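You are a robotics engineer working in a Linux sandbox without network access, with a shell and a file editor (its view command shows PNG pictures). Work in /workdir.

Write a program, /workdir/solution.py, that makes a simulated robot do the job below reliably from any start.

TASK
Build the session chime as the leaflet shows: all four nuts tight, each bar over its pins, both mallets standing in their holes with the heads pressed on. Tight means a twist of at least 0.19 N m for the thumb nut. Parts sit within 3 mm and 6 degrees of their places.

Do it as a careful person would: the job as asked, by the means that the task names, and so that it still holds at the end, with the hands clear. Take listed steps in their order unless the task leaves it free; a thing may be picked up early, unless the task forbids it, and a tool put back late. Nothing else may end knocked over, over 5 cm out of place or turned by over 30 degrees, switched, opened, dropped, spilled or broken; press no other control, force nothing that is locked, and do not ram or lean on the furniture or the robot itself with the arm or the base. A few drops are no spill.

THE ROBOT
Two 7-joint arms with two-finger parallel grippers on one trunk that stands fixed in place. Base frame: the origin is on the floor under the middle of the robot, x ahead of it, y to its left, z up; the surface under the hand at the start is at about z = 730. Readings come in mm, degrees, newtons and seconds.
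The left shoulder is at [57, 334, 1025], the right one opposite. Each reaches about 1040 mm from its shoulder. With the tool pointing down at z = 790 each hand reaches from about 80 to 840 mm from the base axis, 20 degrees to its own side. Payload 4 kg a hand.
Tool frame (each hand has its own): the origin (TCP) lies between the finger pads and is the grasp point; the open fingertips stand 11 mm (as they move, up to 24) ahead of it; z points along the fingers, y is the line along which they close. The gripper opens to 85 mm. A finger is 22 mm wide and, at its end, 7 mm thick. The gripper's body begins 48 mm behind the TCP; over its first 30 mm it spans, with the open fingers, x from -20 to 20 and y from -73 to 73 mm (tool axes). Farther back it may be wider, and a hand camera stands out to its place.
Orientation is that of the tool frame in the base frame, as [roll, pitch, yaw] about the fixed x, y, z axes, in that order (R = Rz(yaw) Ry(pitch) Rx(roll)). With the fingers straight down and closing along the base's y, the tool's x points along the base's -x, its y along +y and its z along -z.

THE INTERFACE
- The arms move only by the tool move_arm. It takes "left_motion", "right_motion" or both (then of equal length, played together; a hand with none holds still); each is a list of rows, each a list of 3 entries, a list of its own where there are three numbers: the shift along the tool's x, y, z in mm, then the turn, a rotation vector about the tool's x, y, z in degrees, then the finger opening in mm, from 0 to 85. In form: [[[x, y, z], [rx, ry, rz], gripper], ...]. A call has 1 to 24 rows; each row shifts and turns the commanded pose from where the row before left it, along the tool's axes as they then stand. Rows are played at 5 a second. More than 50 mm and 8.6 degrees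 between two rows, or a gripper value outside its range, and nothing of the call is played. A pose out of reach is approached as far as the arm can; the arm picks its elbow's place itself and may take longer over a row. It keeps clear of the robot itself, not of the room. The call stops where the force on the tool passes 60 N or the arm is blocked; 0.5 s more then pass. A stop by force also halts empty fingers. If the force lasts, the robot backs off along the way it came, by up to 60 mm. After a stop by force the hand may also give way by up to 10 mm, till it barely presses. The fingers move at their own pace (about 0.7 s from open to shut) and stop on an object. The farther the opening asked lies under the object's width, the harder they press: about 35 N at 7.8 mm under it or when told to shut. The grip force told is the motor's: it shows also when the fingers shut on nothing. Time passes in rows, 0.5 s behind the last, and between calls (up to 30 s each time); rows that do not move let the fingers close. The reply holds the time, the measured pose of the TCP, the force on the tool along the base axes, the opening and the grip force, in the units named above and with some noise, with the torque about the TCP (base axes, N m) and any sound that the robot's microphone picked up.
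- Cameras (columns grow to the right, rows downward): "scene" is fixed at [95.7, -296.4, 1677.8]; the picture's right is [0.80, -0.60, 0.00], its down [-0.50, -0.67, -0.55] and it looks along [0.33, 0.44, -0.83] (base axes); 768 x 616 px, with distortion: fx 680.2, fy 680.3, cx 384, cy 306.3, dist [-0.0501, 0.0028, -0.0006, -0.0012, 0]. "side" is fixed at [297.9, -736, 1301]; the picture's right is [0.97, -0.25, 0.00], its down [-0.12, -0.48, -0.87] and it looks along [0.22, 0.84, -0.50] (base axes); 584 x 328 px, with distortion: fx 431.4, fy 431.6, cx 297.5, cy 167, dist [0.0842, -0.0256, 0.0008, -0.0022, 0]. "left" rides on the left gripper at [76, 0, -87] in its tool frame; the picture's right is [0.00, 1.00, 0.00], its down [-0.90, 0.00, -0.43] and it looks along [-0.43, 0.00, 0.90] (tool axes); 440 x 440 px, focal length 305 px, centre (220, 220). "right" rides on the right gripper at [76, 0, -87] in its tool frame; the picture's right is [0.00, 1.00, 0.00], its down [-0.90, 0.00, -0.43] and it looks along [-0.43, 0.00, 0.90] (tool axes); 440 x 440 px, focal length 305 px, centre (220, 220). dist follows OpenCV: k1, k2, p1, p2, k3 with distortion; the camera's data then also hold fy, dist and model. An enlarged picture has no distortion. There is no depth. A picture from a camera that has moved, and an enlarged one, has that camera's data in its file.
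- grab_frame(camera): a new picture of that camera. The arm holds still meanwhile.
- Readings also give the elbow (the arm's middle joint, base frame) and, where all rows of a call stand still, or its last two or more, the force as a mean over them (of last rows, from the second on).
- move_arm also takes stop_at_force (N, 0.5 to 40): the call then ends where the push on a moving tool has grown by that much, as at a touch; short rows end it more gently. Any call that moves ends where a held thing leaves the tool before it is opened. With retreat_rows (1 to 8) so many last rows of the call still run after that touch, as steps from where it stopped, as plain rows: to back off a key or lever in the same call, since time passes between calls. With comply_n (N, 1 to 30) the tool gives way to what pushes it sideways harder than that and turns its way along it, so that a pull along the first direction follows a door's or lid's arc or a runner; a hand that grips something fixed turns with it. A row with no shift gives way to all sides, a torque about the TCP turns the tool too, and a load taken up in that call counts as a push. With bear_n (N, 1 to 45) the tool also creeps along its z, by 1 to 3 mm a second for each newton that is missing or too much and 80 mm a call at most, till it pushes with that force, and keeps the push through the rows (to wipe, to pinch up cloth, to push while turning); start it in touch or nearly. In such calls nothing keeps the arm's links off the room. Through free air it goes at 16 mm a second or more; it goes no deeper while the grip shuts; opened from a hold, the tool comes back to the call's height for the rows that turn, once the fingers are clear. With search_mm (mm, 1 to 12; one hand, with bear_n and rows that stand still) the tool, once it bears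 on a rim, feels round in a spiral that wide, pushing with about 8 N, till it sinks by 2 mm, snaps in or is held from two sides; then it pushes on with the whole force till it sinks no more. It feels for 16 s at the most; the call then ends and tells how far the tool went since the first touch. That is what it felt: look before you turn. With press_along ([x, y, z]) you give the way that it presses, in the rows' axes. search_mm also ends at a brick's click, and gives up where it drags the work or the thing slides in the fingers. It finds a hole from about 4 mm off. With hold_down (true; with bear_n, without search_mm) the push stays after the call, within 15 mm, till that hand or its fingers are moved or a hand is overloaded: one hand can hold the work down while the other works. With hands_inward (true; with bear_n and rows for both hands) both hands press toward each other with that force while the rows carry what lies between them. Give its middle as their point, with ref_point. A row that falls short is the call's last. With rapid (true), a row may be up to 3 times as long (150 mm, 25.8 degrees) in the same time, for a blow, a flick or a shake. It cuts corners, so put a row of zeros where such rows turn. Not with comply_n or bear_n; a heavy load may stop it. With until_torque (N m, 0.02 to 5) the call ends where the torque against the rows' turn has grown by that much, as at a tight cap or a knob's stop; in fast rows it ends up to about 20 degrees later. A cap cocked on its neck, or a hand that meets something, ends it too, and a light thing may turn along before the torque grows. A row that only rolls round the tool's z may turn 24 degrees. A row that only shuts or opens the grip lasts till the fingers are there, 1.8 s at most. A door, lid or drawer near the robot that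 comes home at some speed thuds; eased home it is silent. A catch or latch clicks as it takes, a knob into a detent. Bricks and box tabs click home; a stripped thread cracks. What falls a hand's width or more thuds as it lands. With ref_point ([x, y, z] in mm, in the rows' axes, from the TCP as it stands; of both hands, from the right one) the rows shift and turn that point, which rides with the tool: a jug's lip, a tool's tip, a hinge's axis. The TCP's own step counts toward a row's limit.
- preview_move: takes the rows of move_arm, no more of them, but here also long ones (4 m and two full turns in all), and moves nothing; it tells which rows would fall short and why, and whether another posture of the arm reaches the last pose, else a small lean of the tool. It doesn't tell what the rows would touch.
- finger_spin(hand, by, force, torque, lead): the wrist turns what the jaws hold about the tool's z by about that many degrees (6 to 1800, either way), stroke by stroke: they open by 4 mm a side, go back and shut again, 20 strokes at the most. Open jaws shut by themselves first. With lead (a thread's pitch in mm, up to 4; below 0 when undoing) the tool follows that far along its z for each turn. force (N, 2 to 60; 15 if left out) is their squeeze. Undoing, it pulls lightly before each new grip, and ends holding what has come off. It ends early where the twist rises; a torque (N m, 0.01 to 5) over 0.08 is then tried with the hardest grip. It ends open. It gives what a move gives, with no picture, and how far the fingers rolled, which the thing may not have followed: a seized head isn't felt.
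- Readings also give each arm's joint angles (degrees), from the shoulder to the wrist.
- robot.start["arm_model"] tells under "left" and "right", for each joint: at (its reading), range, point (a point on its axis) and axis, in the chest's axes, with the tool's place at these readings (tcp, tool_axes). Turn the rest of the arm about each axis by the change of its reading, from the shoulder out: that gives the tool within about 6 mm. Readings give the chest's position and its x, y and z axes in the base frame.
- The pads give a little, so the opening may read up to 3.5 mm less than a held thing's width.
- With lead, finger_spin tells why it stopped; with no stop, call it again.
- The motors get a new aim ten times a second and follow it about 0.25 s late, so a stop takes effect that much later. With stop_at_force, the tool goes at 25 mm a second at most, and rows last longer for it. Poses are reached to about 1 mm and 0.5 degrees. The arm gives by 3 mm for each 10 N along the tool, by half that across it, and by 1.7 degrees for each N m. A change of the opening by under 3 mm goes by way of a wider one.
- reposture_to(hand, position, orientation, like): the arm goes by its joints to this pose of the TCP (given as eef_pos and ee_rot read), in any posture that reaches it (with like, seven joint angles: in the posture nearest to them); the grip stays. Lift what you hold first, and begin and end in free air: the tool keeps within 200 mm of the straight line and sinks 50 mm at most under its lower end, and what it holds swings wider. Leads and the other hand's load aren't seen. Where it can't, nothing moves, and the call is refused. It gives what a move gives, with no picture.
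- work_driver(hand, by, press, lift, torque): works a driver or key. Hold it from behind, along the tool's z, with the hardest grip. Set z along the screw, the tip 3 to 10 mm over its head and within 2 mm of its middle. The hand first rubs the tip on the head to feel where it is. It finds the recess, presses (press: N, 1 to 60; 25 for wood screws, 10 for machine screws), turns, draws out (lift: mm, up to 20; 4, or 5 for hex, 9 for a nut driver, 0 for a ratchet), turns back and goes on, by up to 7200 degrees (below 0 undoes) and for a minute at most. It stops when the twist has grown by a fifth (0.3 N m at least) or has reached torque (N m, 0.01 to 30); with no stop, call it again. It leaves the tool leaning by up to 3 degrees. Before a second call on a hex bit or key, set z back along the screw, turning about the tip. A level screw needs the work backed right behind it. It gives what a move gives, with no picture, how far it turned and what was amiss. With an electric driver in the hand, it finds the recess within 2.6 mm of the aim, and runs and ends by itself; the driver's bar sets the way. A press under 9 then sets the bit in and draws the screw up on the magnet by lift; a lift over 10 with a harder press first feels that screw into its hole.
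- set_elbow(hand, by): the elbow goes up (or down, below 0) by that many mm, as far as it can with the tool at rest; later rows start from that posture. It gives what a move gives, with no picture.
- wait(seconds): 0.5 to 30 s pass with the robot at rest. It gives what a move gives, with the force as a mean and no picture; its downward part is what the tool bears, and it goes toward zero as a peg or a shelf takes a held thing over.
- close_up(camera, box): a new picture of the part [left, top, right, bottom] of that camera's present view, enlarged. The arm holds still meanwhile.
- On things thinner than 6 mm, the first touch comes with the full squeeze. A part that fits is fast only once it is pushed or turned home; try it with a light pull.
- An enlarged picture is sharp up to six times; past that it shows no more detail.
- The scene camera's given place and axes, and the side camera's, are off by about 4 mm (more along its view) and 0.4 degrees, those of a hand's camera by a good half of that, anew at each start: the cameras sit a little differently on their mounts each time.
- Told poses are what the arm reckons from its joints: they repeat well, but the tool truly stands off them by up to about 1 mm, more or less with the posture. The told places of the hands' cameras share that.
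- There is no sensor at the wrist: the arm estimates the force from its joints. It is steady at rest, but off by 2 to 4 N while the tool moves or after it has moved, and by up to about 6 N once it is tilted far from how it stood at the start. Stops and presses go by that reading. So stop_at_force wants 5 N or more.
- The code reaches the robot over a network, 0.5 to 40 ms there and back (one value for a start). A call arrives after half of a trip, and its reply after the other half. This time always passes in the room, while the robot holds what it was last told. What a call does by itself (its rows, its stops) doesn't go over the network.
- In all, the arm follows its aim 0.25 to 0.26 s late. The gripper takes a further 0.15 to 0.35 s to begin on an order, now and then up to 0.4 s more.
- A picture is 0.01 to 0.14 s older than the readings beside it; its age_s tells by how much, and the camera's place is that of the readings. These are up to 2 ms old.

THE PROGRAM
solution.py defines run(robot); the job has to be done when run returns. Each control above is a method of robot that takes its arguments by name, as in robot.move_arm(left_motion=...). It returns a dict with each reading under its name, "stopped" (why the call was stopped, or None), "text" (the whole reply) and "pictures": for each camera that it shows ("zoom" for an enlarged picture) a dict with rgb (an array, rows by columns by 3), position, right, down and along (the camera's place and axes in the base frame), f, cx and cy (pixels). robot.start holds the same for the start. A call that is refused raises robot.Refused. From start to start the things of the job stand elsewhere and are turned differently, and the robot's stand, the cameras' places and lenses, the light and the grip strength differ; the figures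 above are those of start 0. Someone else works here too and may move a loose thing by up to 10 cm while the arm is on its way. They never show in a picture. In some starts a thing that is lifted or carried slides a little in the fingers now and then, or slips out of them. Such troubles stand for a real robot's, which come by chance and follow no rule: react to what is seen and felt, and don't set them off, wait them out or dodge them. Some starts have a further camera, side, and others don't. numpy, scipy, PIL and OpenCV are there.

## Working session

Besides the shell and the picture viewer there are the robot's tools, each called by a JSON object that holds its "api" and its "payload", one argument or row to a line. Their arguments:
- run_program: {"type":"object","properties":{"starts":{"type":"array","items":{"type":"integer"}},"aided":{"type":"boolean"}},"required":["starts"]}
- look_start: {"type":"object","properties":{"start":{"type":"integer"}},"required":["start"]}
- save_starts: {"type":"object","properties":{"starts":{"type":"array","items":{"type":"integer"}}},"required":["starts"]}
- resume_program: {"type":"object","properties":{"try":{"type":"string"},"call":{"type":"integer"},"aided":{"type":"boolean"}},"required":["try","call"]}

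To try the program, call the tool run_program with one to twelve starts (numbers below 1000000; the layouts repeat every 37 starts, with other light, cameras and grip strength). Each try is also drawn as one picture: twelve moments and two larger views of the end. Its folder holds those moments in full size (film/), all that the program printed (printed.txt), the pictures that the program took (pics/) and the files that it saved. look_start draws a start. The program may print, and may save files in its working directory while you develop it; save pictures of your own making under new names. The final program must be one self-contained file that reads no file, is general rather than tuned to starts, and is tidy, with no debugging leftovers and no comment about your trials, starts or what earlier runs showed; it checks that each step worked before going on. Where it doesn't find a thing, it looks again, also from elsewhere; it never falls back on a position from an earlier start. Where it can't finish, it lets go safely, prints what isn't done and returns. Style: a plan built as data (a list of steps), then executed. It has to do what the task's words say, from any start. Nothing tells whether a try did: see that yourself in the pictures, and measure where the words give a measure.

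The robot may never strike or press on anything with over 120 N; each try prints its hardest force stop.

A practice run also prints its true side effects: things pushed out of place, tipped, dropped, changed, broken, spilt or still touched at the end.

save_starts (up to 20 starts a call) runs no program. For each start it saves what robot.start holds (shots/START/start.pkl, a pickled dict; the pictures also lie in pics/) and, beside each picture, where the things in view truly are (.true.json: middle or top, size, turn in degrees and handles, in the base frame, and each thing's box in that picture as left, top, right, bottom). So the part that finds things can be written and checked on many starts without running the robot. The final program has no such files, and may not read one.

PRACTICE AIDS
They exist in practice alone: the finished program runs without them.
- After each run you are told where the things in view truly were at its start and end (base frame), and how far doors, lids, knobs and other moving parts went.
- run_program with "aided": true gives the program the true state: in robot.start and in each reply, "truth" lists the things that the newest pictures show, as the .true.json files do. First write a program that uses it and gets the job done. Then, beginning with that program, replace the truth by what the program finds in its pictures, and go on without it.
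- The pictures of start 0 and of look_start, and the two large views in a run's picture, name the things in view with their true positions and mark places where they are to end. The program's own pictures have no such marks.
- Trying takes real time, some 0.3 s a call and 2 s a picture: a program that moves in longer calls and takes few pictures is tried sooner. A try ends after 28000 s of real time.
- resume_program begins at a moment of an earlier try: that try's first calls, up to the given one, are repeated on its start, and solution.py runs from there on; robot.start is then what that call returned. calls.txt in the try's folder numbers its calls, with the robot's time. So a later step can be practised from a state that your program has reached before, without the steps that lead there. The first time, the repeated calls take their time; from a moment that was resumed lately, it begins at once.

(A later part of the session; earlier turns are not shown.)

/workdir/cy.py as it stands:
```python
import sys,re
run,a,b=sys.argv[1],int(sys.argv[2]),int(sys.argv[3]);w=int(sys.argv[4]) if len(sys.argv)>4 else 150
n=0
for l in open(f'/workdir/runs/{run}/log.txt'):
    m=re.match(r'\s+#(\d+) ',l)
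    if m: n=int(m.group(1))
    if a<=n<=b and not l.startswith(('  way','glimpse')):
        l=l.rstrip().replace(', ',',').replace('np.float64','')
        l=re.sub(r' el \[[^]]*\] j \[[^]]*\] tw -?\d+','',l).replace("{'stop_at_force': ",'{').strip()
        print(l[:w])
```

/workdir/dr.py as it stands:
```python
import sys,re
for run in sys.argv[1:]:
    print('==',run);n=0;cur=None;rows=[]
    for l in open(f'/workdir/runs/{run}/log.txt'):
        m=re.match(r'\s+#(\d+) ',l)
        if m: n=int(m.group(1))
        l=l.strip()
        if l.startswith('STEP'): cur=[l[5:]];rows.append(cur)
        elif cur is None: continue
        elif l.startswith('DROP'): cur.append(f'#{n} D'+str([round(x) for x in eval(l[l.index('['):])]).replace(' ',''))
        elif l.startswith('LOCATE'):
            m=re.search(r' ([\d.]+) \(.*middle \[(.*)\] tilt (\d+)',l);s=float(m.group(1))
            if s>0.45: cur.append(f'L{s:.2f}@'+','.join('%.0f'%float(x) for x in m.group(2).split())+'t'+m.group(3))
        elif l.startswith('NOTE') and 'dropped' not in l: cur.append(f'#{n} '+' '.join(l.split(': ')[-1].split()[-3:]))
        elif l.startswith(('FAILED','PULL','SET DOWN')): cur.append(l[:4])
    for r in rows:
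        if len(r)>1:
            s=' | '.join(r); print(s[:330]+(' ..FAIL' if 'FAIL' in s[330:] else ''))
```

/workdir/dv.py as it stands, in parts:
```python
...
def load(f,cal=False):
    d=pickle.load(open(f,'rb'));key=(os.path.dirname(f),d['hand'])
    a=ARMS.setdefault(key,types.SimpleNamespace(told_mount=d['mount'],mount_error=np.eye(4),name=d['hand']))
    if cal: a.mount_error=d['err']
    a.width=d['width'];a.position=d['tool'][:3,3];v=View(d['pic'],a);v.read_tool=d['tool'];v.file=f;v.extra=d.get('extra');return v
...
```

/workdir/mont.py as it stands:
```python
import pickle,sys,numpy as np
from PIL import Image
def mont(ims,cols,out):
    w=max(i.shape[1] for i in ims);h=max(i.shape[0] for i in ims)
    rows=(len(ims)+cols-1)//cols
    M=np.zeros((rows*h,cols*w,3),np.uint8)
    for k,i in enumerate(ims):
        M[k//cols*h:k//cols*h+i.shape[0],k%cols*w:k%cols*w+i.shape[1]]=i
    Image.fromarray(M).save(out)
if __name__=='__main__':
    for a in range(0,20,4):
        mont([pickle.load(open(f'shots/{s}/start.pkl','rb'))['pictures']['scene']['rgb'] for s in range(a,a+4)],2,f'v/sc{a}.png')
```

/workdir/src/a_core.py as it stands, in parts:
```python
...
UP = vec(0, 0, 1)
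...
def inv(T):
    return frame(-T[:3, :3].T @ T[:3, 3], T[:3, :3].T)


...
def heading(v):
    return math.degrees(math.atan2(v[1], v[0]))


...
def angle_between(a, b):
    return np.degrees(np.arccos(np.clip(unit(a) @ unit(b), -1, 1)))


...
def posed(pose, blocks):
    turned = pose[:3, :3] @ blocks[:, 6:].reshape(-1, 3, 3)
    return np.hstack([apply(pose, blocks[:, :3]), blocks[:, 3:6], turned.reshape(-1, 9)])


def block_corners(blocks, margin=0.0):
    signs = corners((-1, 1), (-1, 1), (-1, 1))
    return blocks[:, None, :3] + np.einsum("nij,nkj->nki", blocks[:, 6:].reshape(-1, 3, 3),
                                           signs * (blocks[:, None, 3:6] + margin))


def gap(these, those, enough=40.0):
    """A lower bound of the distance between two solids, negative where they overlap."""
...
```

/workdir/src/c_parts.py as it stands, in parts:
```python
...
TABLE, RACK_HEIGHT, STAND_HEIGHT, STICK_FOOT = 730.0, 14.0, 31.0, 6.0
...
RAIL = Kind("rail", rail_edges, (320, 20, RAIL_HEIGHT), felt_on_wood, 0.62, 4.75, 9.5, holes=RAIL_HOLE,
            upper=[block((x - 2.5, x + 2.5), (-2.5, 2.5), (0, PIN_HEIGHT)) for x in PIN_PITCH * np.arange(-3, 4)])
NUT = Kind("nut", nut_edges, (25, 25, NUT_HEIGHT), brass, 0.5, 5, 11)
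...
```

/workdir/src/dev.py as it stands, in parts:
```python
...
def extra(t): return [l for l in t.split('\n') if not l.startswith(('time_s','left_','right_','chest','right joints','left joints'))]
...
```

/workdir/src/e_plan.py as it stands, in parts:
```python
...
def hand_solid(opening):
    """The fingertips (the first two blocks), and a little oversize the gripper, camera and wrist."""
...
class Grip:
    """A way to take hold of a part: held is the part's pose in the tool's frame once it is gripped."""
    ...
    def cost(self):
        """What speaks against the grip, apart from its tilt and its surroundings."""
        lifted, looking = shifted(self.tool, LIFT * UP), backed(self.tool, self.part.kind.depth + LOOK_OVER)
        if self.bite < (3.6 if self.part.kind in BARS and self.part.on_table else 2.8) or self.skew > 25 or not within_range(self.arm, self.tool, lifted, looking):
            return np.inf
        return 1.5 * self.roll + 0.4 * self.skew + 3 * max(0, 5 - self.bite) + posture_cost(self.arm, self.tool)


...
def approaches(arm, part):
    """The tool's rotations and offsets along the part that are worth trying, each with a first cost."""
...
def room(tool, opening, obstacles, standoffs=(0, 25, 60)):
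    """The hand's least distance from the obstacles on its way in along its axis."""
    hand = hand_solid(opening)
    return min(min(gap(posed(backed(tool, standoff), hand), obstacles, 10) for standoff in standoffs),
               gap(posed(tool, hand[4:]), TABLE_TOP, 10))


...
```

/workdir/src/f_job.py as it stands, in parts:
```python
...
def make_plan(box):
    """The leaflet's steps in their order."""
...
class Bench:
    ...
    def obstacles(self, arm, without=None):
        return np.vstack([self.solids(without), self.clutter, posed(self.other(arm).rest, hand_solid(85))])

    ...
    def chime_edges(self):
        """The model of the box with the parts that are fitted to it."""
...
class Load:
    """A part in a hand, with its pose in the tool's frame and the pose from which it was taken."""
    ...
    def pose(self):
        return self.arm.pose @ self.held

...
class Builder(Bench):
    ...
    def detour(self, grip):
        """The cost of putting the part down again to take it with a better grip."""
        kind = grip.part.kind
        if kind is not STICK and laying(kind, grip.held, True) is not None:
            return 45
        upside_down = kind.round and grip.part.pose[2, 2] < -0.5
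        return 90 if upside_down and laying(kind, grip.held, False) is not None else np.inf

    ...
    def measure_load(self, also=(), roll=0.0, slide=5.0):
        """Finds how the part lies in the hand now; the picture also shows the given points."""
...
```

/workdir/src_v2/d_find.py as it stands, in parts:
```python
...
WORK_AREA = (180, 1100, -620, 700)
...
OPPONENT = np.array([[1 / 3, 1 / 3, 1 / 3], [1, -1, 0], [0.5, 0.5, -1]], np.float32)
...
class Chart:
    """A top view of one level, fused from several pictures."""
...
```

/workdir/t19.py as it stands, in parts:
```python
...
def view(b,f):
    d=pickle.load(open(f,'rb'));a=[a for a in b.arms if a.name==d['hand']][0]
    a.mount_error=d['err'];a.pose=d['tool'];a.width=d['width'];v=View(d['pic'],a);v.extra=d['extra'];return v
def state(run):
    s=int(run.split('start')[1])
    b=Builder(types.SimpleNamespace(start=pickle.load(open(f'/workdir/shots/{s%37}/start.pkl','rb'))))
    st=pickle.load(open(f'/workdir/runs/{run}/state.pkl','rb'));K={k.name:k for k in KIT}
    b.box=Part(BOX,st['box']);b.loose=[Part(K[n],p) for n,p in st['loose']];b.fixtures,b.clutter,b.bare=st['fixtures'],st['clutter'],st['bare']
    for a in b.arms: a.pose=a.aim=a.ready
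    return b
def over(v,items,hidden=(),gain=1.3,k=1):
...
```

```bash
cd /workdir
python3 cy.py 021_start12 176 191 | grep -v -E "^#1(7[0-9]|8[0-6])|sight"; cat > t30.py <<'E'
from t19 import *
b=state('021_start13');part=[p for p in b.loose if p.kind is NUT and p.pose[0,3]>800][0];arm=b.arms[1];O=b.obstacles(arm,part)
step=make_plan(b.box.pose)[5];R=[]
for c,Rr,off in approaches(arm,part):
    g=Grip(arm,part,Rr,off)
    if g.cost()<1e9: R.append((round(float(room(g.tool,g.opening,O)),1),round(angle_between(Rr[:,2],-UP)),round(heading(Rr[:,2])),round(heading(Rr[:,0])),b.detour(g),len(R),g))
R.sort(key=lambda r:r[:6]);print(len(R),[r[:5] for r in R[-8:]])
g=R[-1][6];print([o[:6].round().tolist() for o in O if gap(posed(g.tool,hand_solid(g.opening)),o[None])<5][:5])
im=np.clip(Chart([view(b,f) for f in sorted(glob.glob('/workdir/runs/021_start13/v00[0-3]*_survey.pkl'))],WORK_AREA,TABLE+15).colour@np.linalg.inv(OPPONENT).T*80+140,0,255).astype('u1').copy()
for c in block_corners(O):
    cv2.polylines(im,[cv2.convexHull(np.round((c[:,:2]-(180,-620))/2).astype('i4'))],True,(255,0,0))
cv2.imwrite('/workdir/v/a.png',cv2.resize(im[::-1,:,::-1][300:,150:],None,fx=1.6,fy=1.6))
E
python3 t30.py
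```

```text
INSERT left 14.4 [ 1.01 -0.22]
held 0.76 ([-0.8,-0.0,0.5],[0.0,3.3,0.0]) H [-70.8,0.1,29.4]
box check 0.72 ([-0.3,0.3,-0.1],[-0.0,-0.0,-0.2])
INSERT left 13.7 [ 0.94 -0.97]
held 0.78 ([0.3,0.0,-0.9],[0.0,3.2,-0.0]) H [-69.8,0.1,32.5]
box check 0.72 ([-0.1,0.3,0.0],[-0.0,-0.0,-0.2])
#188 l [508.8,71.2,814.0] yaw 21.4 tilt 15.3 F [1.6,-0.3,-0.9] w 20.0
#189 l [509.3,70.8,813.7] yaw 21.4 tilt 15.3 F [0.5,0.2,-0.8] w 20.0
#190 l [509.8,70.1,805.7] yaw 21.4 tilt 15.0 F [0.3,1.1,0.6] w 20.0 {7.0} stopped in row 8 (left hand): the force on the tool changed by as much as wa
INSERT left 14.5 [ 0.45 -0.32]
#191 l [509.6,70.5,818.2] yaw 21.3 tilt 15.1 F [1.8,0.1,-1.7] w 20.0
held 0.72 ([-2.9,-0.0,0.8],[-0.1,3.7,-0.0]) H [-71.7,0.2,37.8]
box check 0.67 ([-0.0,0.2,0.1],[-0.0,0.0,-0.1])
NOTE rail 2: the part has slid too far in the fingers
SET DOWN ([480.0,-120.0,742.7],[0.0,0.0,-157.7]) upright
90 [(-12.8, 9, -36, 144, 45), (-12.6, 13, 24, 24, 45), (-11.3, 9, 24, 24, 45), (-11.0, 9, 4, 4, 45), (-10.1, 28, 64, -116, 45), (-10.1, 28, 64, 64, 45), (-6.0, 40, 64, 64, 45), (-5.8, 34, 64, 64, 45)]
[[756.0, -268.0, 746.0, 27.0, 26.0, 16.0], [756.0, -268.0, 809.0, 6.0, 6.0, 74.0]]
```

View /workdir/v/a.png

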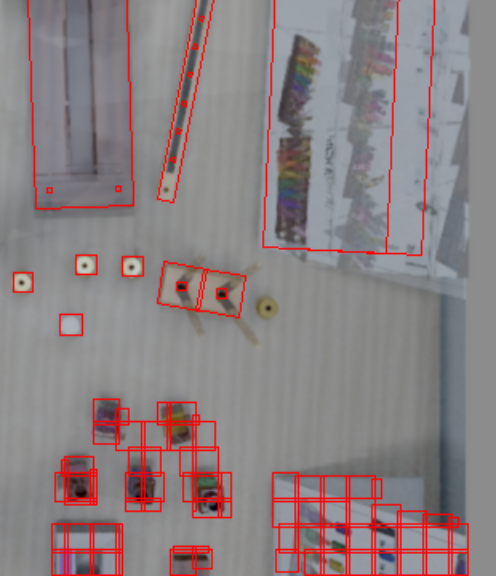

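```bash
cd /workdir; grep -E "^(GRIP|LOCATE|SET DOWN|PLACED)" runs/021_start12/log.txt | cut -c1-160 | sed 's/, /,/g'; python3 cy.py 021_start12 225 236 | grep -E "held|INSERT|#23[0-2]"; python3 cy.py 021_start19 222 234 | grep -E "GRIP|held|#23[0-4]"; grep -E "^(LOCATE|GRIP) (head|mallet)" runs/021_start19/log.txt | tail -4 | cut -c1-150; python3 - <<'E'
from PIL import Image
import glob
from mont import mont
import numpy as np
ims=[np.array(Image.open(sorted(glob.glob(f'/workdir/runs/021_start{s}/film/*'))[-1]).convert('RGB')) for s in (13,19)]
print(sorted(glob.glob(f'/workdir/runs/021_start13/film/*'))[-3:],ims[0].shape)
E
```

```text
GRIP rail 1 right ([668.3,-13.2,741.5],[0.0,-0.0,91.9]) cost 20 tilt 0 roll 0 skew 0 bite 9.5 off 0 of 4870
PLACED rail 1 1 0.91 ([0.3,-0.2,0.8],[0.3,0.2,0.1])
GRIP rail 2 right ([711.2,-52.7,741.3],[-0.0,-0.0,89.1]) cost 16 tilt 0 roll 0 skew 0 bite 9.5 off 0 of 2390
LOCATE rail 0.71 ([496.1,63.6,777.8],[-0.3,-0.0,32.4]) middle [496.1  63.6 771.8] tilt 0
LOCATE rail 0.00 ([496.3,-16.5,778.3],[-0.2,0.3,15.5]) middle [496.3 -16.6 772.3] tilt 0
LOCATE rail 0.00 ([406.0,6.3,765.6],[4.3,-5.3,32.4]) middle [406.4   6.9 759.6] tilt 7
LOCATE rail 0.00 ([505.5,267.2,738.5],[29.2,127.9,98.4]) middle [503. 262. 740.] tilt 105
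LOCATE rail 0.00 ([320.6,-63.2,775.2],[-0.9,-4.1,30.8]) middle [321.1 -63.2 769.2] tilt 4
GRIP rail 2 left ([496.1,63.6,777.8],[-0.3,-0.0,32.4]) cost -65 tilt 0 roll 0 skew 0 bite 9.1 off -70 of 2370
SET DOWN ([480.0,-120.0,742.7],[0.0,0.0,-157.7]) upright
GRIP rail 2 right ([479.2,-119.7,742.0],[0.0,-0.0,-157.7]) cost 9 tilt 0 roll 0 skew 0 bite 9.5 off 0 of 2390
SET DOWN ([510.0,-120.0,743.0],[0.0,0.0,-173.2]) upright
GRIP rail 2 right ([509.0,-120.5,742.0],[-0.0,-0.0,-173.6]) cost 9 tilt 0 roll 0 skew 0 bite 9.5 off 0 of 2170
SET DOWN ([510.0,-120.0,742.9],[0.0,0.0,-173.1]) upright
GRIP rail 2 right ([509.5,-120.1,742.0],[0.0,0.0,-173.0]) cost 9 tilt 0 roll 0 skew 0 bite 9.5 off 0 of 2180
SET DOWN ([510.0,-120.0,742.8],[0.0,0.0,-173.1]) upright
GRIP rail 2 right ([509.0,-119.4,742.0],[-0.0,0.0,-173.3]) cost 9 tilt 0 roll 0 skew 0 bite 9.5 off 0 of 2180
SET DOWN ([510.0,-120.0,743.1],[0.0,0.0,-172.9]) upright
GRIP rail 2 right ([509.9,-120.1,742.0],[-0.0,0.0,-173.0]) cost 9 tilt 0 roll 0 skew 0 bite 9.5 off 0 of 2180
held 0.90 ([-0.1,-0.0,-0.1],[0.0,2.8,-0.0]) H [-1.5,0.0,13.1]
INSERT left 9.6 [ 0.03 -0.11]
#230 r [444.5,43.5,818.4] yaw 21.6 tilt 8.0 F [0.0,0.6,-1.2] w 20.0
held 0.89 ([-0.2,-0.0,-0.1],[-0.0,2.9,0.0]) H [-2.0,-0.0,13.1]
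#232 r [443.6,42.0,812.9] yaw 21.7 tilt 11.0 F [1.7,-0.1,0.3] w 20.0
INSERT left 9.3 [0.56 0.43]
held 0.90 ([-0.1,0.0,-0.2],[-0.0,3.3,0.0]) H [-2.5,0.0,13.0]
GRIP thumb nut 2 left ([373.7,66.8,729.0],[0.0,-180.0,-0.0]) cost -51 tilt 0 roll 0 skew 0 bite 7.6 off 0 of 1306
#230 l [373.7,67.2,755.9] yaw -24.9 tilt 0.1 F [0.9,0.0,1.1] w 42.8 {7.0}
#232 l [373.8,67.2,756.1] yaw -24.9 tilt 0.1 F [1.5,0.1,1.2] w 24.8
#233 l [373.6,67.0,768.0] yaw -24.9 tilt 0.1 F [0.6,-0.5,0.5] w 24.8 {20}
#234 l [374.0,66.8,785.9] yaw -24.9 tilt 0.1 F [1.8,0.6,-0.3] w 24.8
held 0.91 ([0.1,-0.5,-0.1],[0.1,-0.2,-0.0]) H [1.1,0.0,24.6]
NOTE thumb nut 2: the part cannot be put down as it is held
NOTE thumb nut 2: the part cannot be put down as it is held
NOTE thumb nut 2: the part cannot be put down as it is held
NOTE thumb nut 2: the part cannot be put down as it is held
NOTE thumb nut 2: the part cannot be put down as it is held
NOTE thumb nut 2: the part cannot be put down as it is held
LOCATE head 0.30 ([488.3, -151.1, 750.1], [27.7, 24.0, -101.1]) middle [ 489.4 -145.4  740.8] tilt 32
LOCATE head 0.00 ([672.5, -119.0, 764.1], [-9.3, 88.2, 9.6]) middle [ 661.7 -121.3  763.8] tilt 89
LOCATE head 0.36 ([544.5, -30.2, 774.0], [-0.2, 83.1, 0.3]) middle [533.5 -30.2 772.6] tilt 83
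LOCATE head 0.00 ([477.5, 71.4, 752.5], [142.4, 0.2, -110.0]) middle [488.2  71.4 755.3] tilt 105
['/workdir/runs/021_start13/film/09_2492s.png', '/workdir/runs/021_start13/film/10_2925s.png', '/workdir/runs/021_start13/film/11_3325s.png'] (400, 640, 3)
```

```bash
cd /workdir; grep -E "^box (left|right)" runs/021_start12/log.txt; python3 cy.py 021_start12 60 72 | grep -E "held|INSERT|box"; python3 cy.py 021_start12 205 228 | grep -E "held|INSERT|box|\{7"|cut -c1-100; cat > t31.py <<'E'
from t19 import *
run='021_start12';b=state(run);plan=make_plan(b.box.pose);b.fitted['r']=RAIL,plan[0].seat
fs=[f for f in sorted(glob.glob(f'/workdir/runs/{run}/v*_held.pkl')) if 205<int(f[-13:-9])<225];print([f[-13:-9] for f in fs])
ims=[]
for f in fs[1:4]:
    v=view(b,f);arm=v.arm;arm.look=lambda *a:v;b.load=Load(arm,RAIL,v.extra[1]);b.measure_load()
    ims.append(over(v,[(b.chime_edges(),b.box.pose),(RAIL.edges,v.tool@b.load.held)],k=1.4,gain=1.6))
mont(ims,3,'/workdir/v/a.png')
E
python3 t31.py
```

```text
box right ([431.8, 2.2, 765.2], [0.0, 0.0, -161.5]) bias [-0.79  0.13 -0.81]
box left ([433.3, 1.9, 765.7], [0.0, 0.0, -161.7]) bias [ 0.79 -0.13 -0.32]
held 0.92 ([-0.1,-0.6,-0.0],[-0.0,-0.4,0.0]) H [-0.6,0.0,14.4]
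held 0.92 ([-0.1,-0.0,0.1],[0.2,-0.1,-0.0]) H [-0.7,0.0,14.5]
box check 0.92 ([0.0,-0.1,-0.1],[-0.0,-0.0,0.0])
INSERT left 0.3 [ 0.29 -0.1 ]
#206 r [482.6,-117.1,755.3] yaw 22.7 tilt 0.1 F [0.0,1.5,0.6] w 29.3 {7.0}
held 0.89 ([-0.3,-0.5,0.2],[-0.0,-0.6,-0.0]) H [-0.1,-0.0,13.5]
held 0.91 ([-0.0,-0.0,-0.0],[0.1,0.0,-0.0]) H [-0.2,-0.0,13.5]
box check 0.83 ([-0.3,0.1,-0.1],[-0.0,-0.0,0.1])
#216 r [439.2,41.9,800.7] yaw 21.4 tilt 1.2 F [0.0,0.1,2.6] w 20.0 {7.0} stopped in row 11 (right ha
INSERT left 9.3 [0.05 0.26]
held 0.91 ([-0.2,0.0,-0.2],[0.1,2.5,-0.1]) H [-0.6,0.0,13.4]
box check 0.82 ([-0.2,-0.1,-0.1],[-0.0,-0.0,0.1])
#220 r [440.3,42.7,800.3] yaw 21.9 tilt 1.7 F [1.3,2.2,1.6] w 20.0 {7.0} stopped in row 10 (right ha
INSERT left 9.1 [0.25 0.37]
held 0.90 ([-0.2,-0.0,-0.2],[0.0,2.9,-0.1]) H [-1.1,0.0,13.2]
box check 0.79 ([-0.2,0.1,-0.2],[-0.0,-0.0,0.1])
#224 r [440.2,41.9,800.2] yaw 21.5 tilt 4.5 F [0.4,-0.6,1.8] w 20.0 {7.0} stopped in row 11 (right h
INSERT left 9.3 [ 0.56 -0.  ]
held 0.90 ([-0.1,-0.0,-0.1],[0.0,2.8,-0.0]) H [-1.5,0.0,13.1]
box check 0.79 ([-0.3,0.3,-0.4],[-0.0,-0.0,0.0])
['0211', '0213', '0218', '0222']
```

View /workdir/v/a.png

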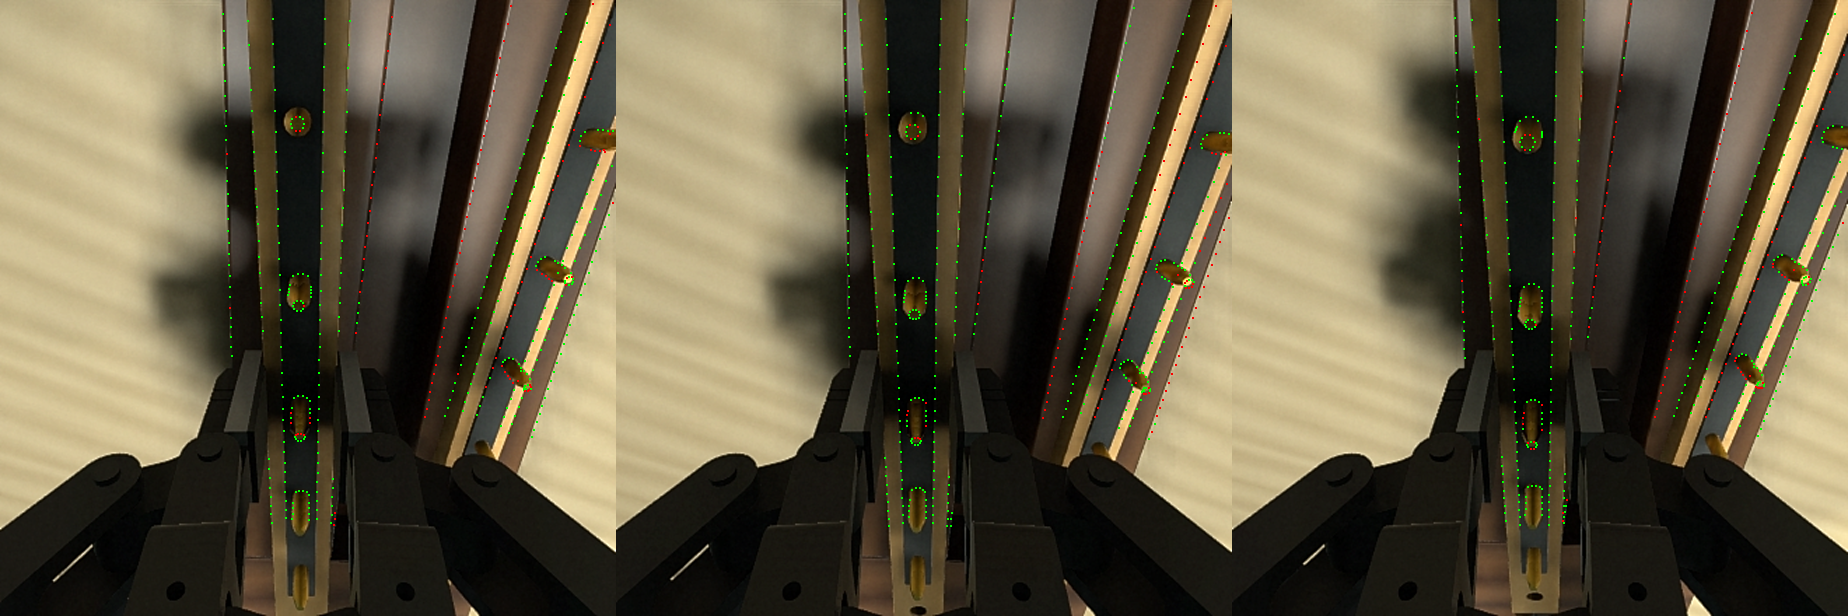

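```bash
cd /workdir && ls && wc -l src/*.py && cat mk
```

```text
__pycache__
ba.py
cal.pkl
cx.py
cy.py
dr.py
dv.py
exp0.py
m2.py
mk
mon.txt
mont.py
pics
pk.py
runs
shots
solution.py
src
src_v1
src_v2
start0
t1.py
t10.py
t11.py
t12.py
t13.py
t14.py
t15.py
t16.py
t17.py
t18.py
t19.py
t2.py
t20.py
t21.py
t22.py
t23.py
t24.py
t25.py
t26.py
t27.py
t28.py
t29.py
t3.py
t30.py
t31.py
t4.py
t5.py
t6.py
t7.py
t8.py
t9.py
topv.py
tr.py
v
   396 src/a_core.py
   270 src/b_vision.py
   217 src/c_parts.py
   232 src/d_find.py
    34 src/dev.py
   219 src/e_plan.py
   660 src/f_job.py
    24 src/x_collect.py
    47 src/x_drop.py
    29 src/x_fast.py
    11 src/x_hand.py
     1 src/x_none.py
    14 src/x_pink.py
   123 src/x_try.py
  2277 total
#!/bin/bash
cd /workdir; cat src/[a-w]_*.py src/dev.py src/$1.py > solution.py && python3 -m py_compile solution.py
```

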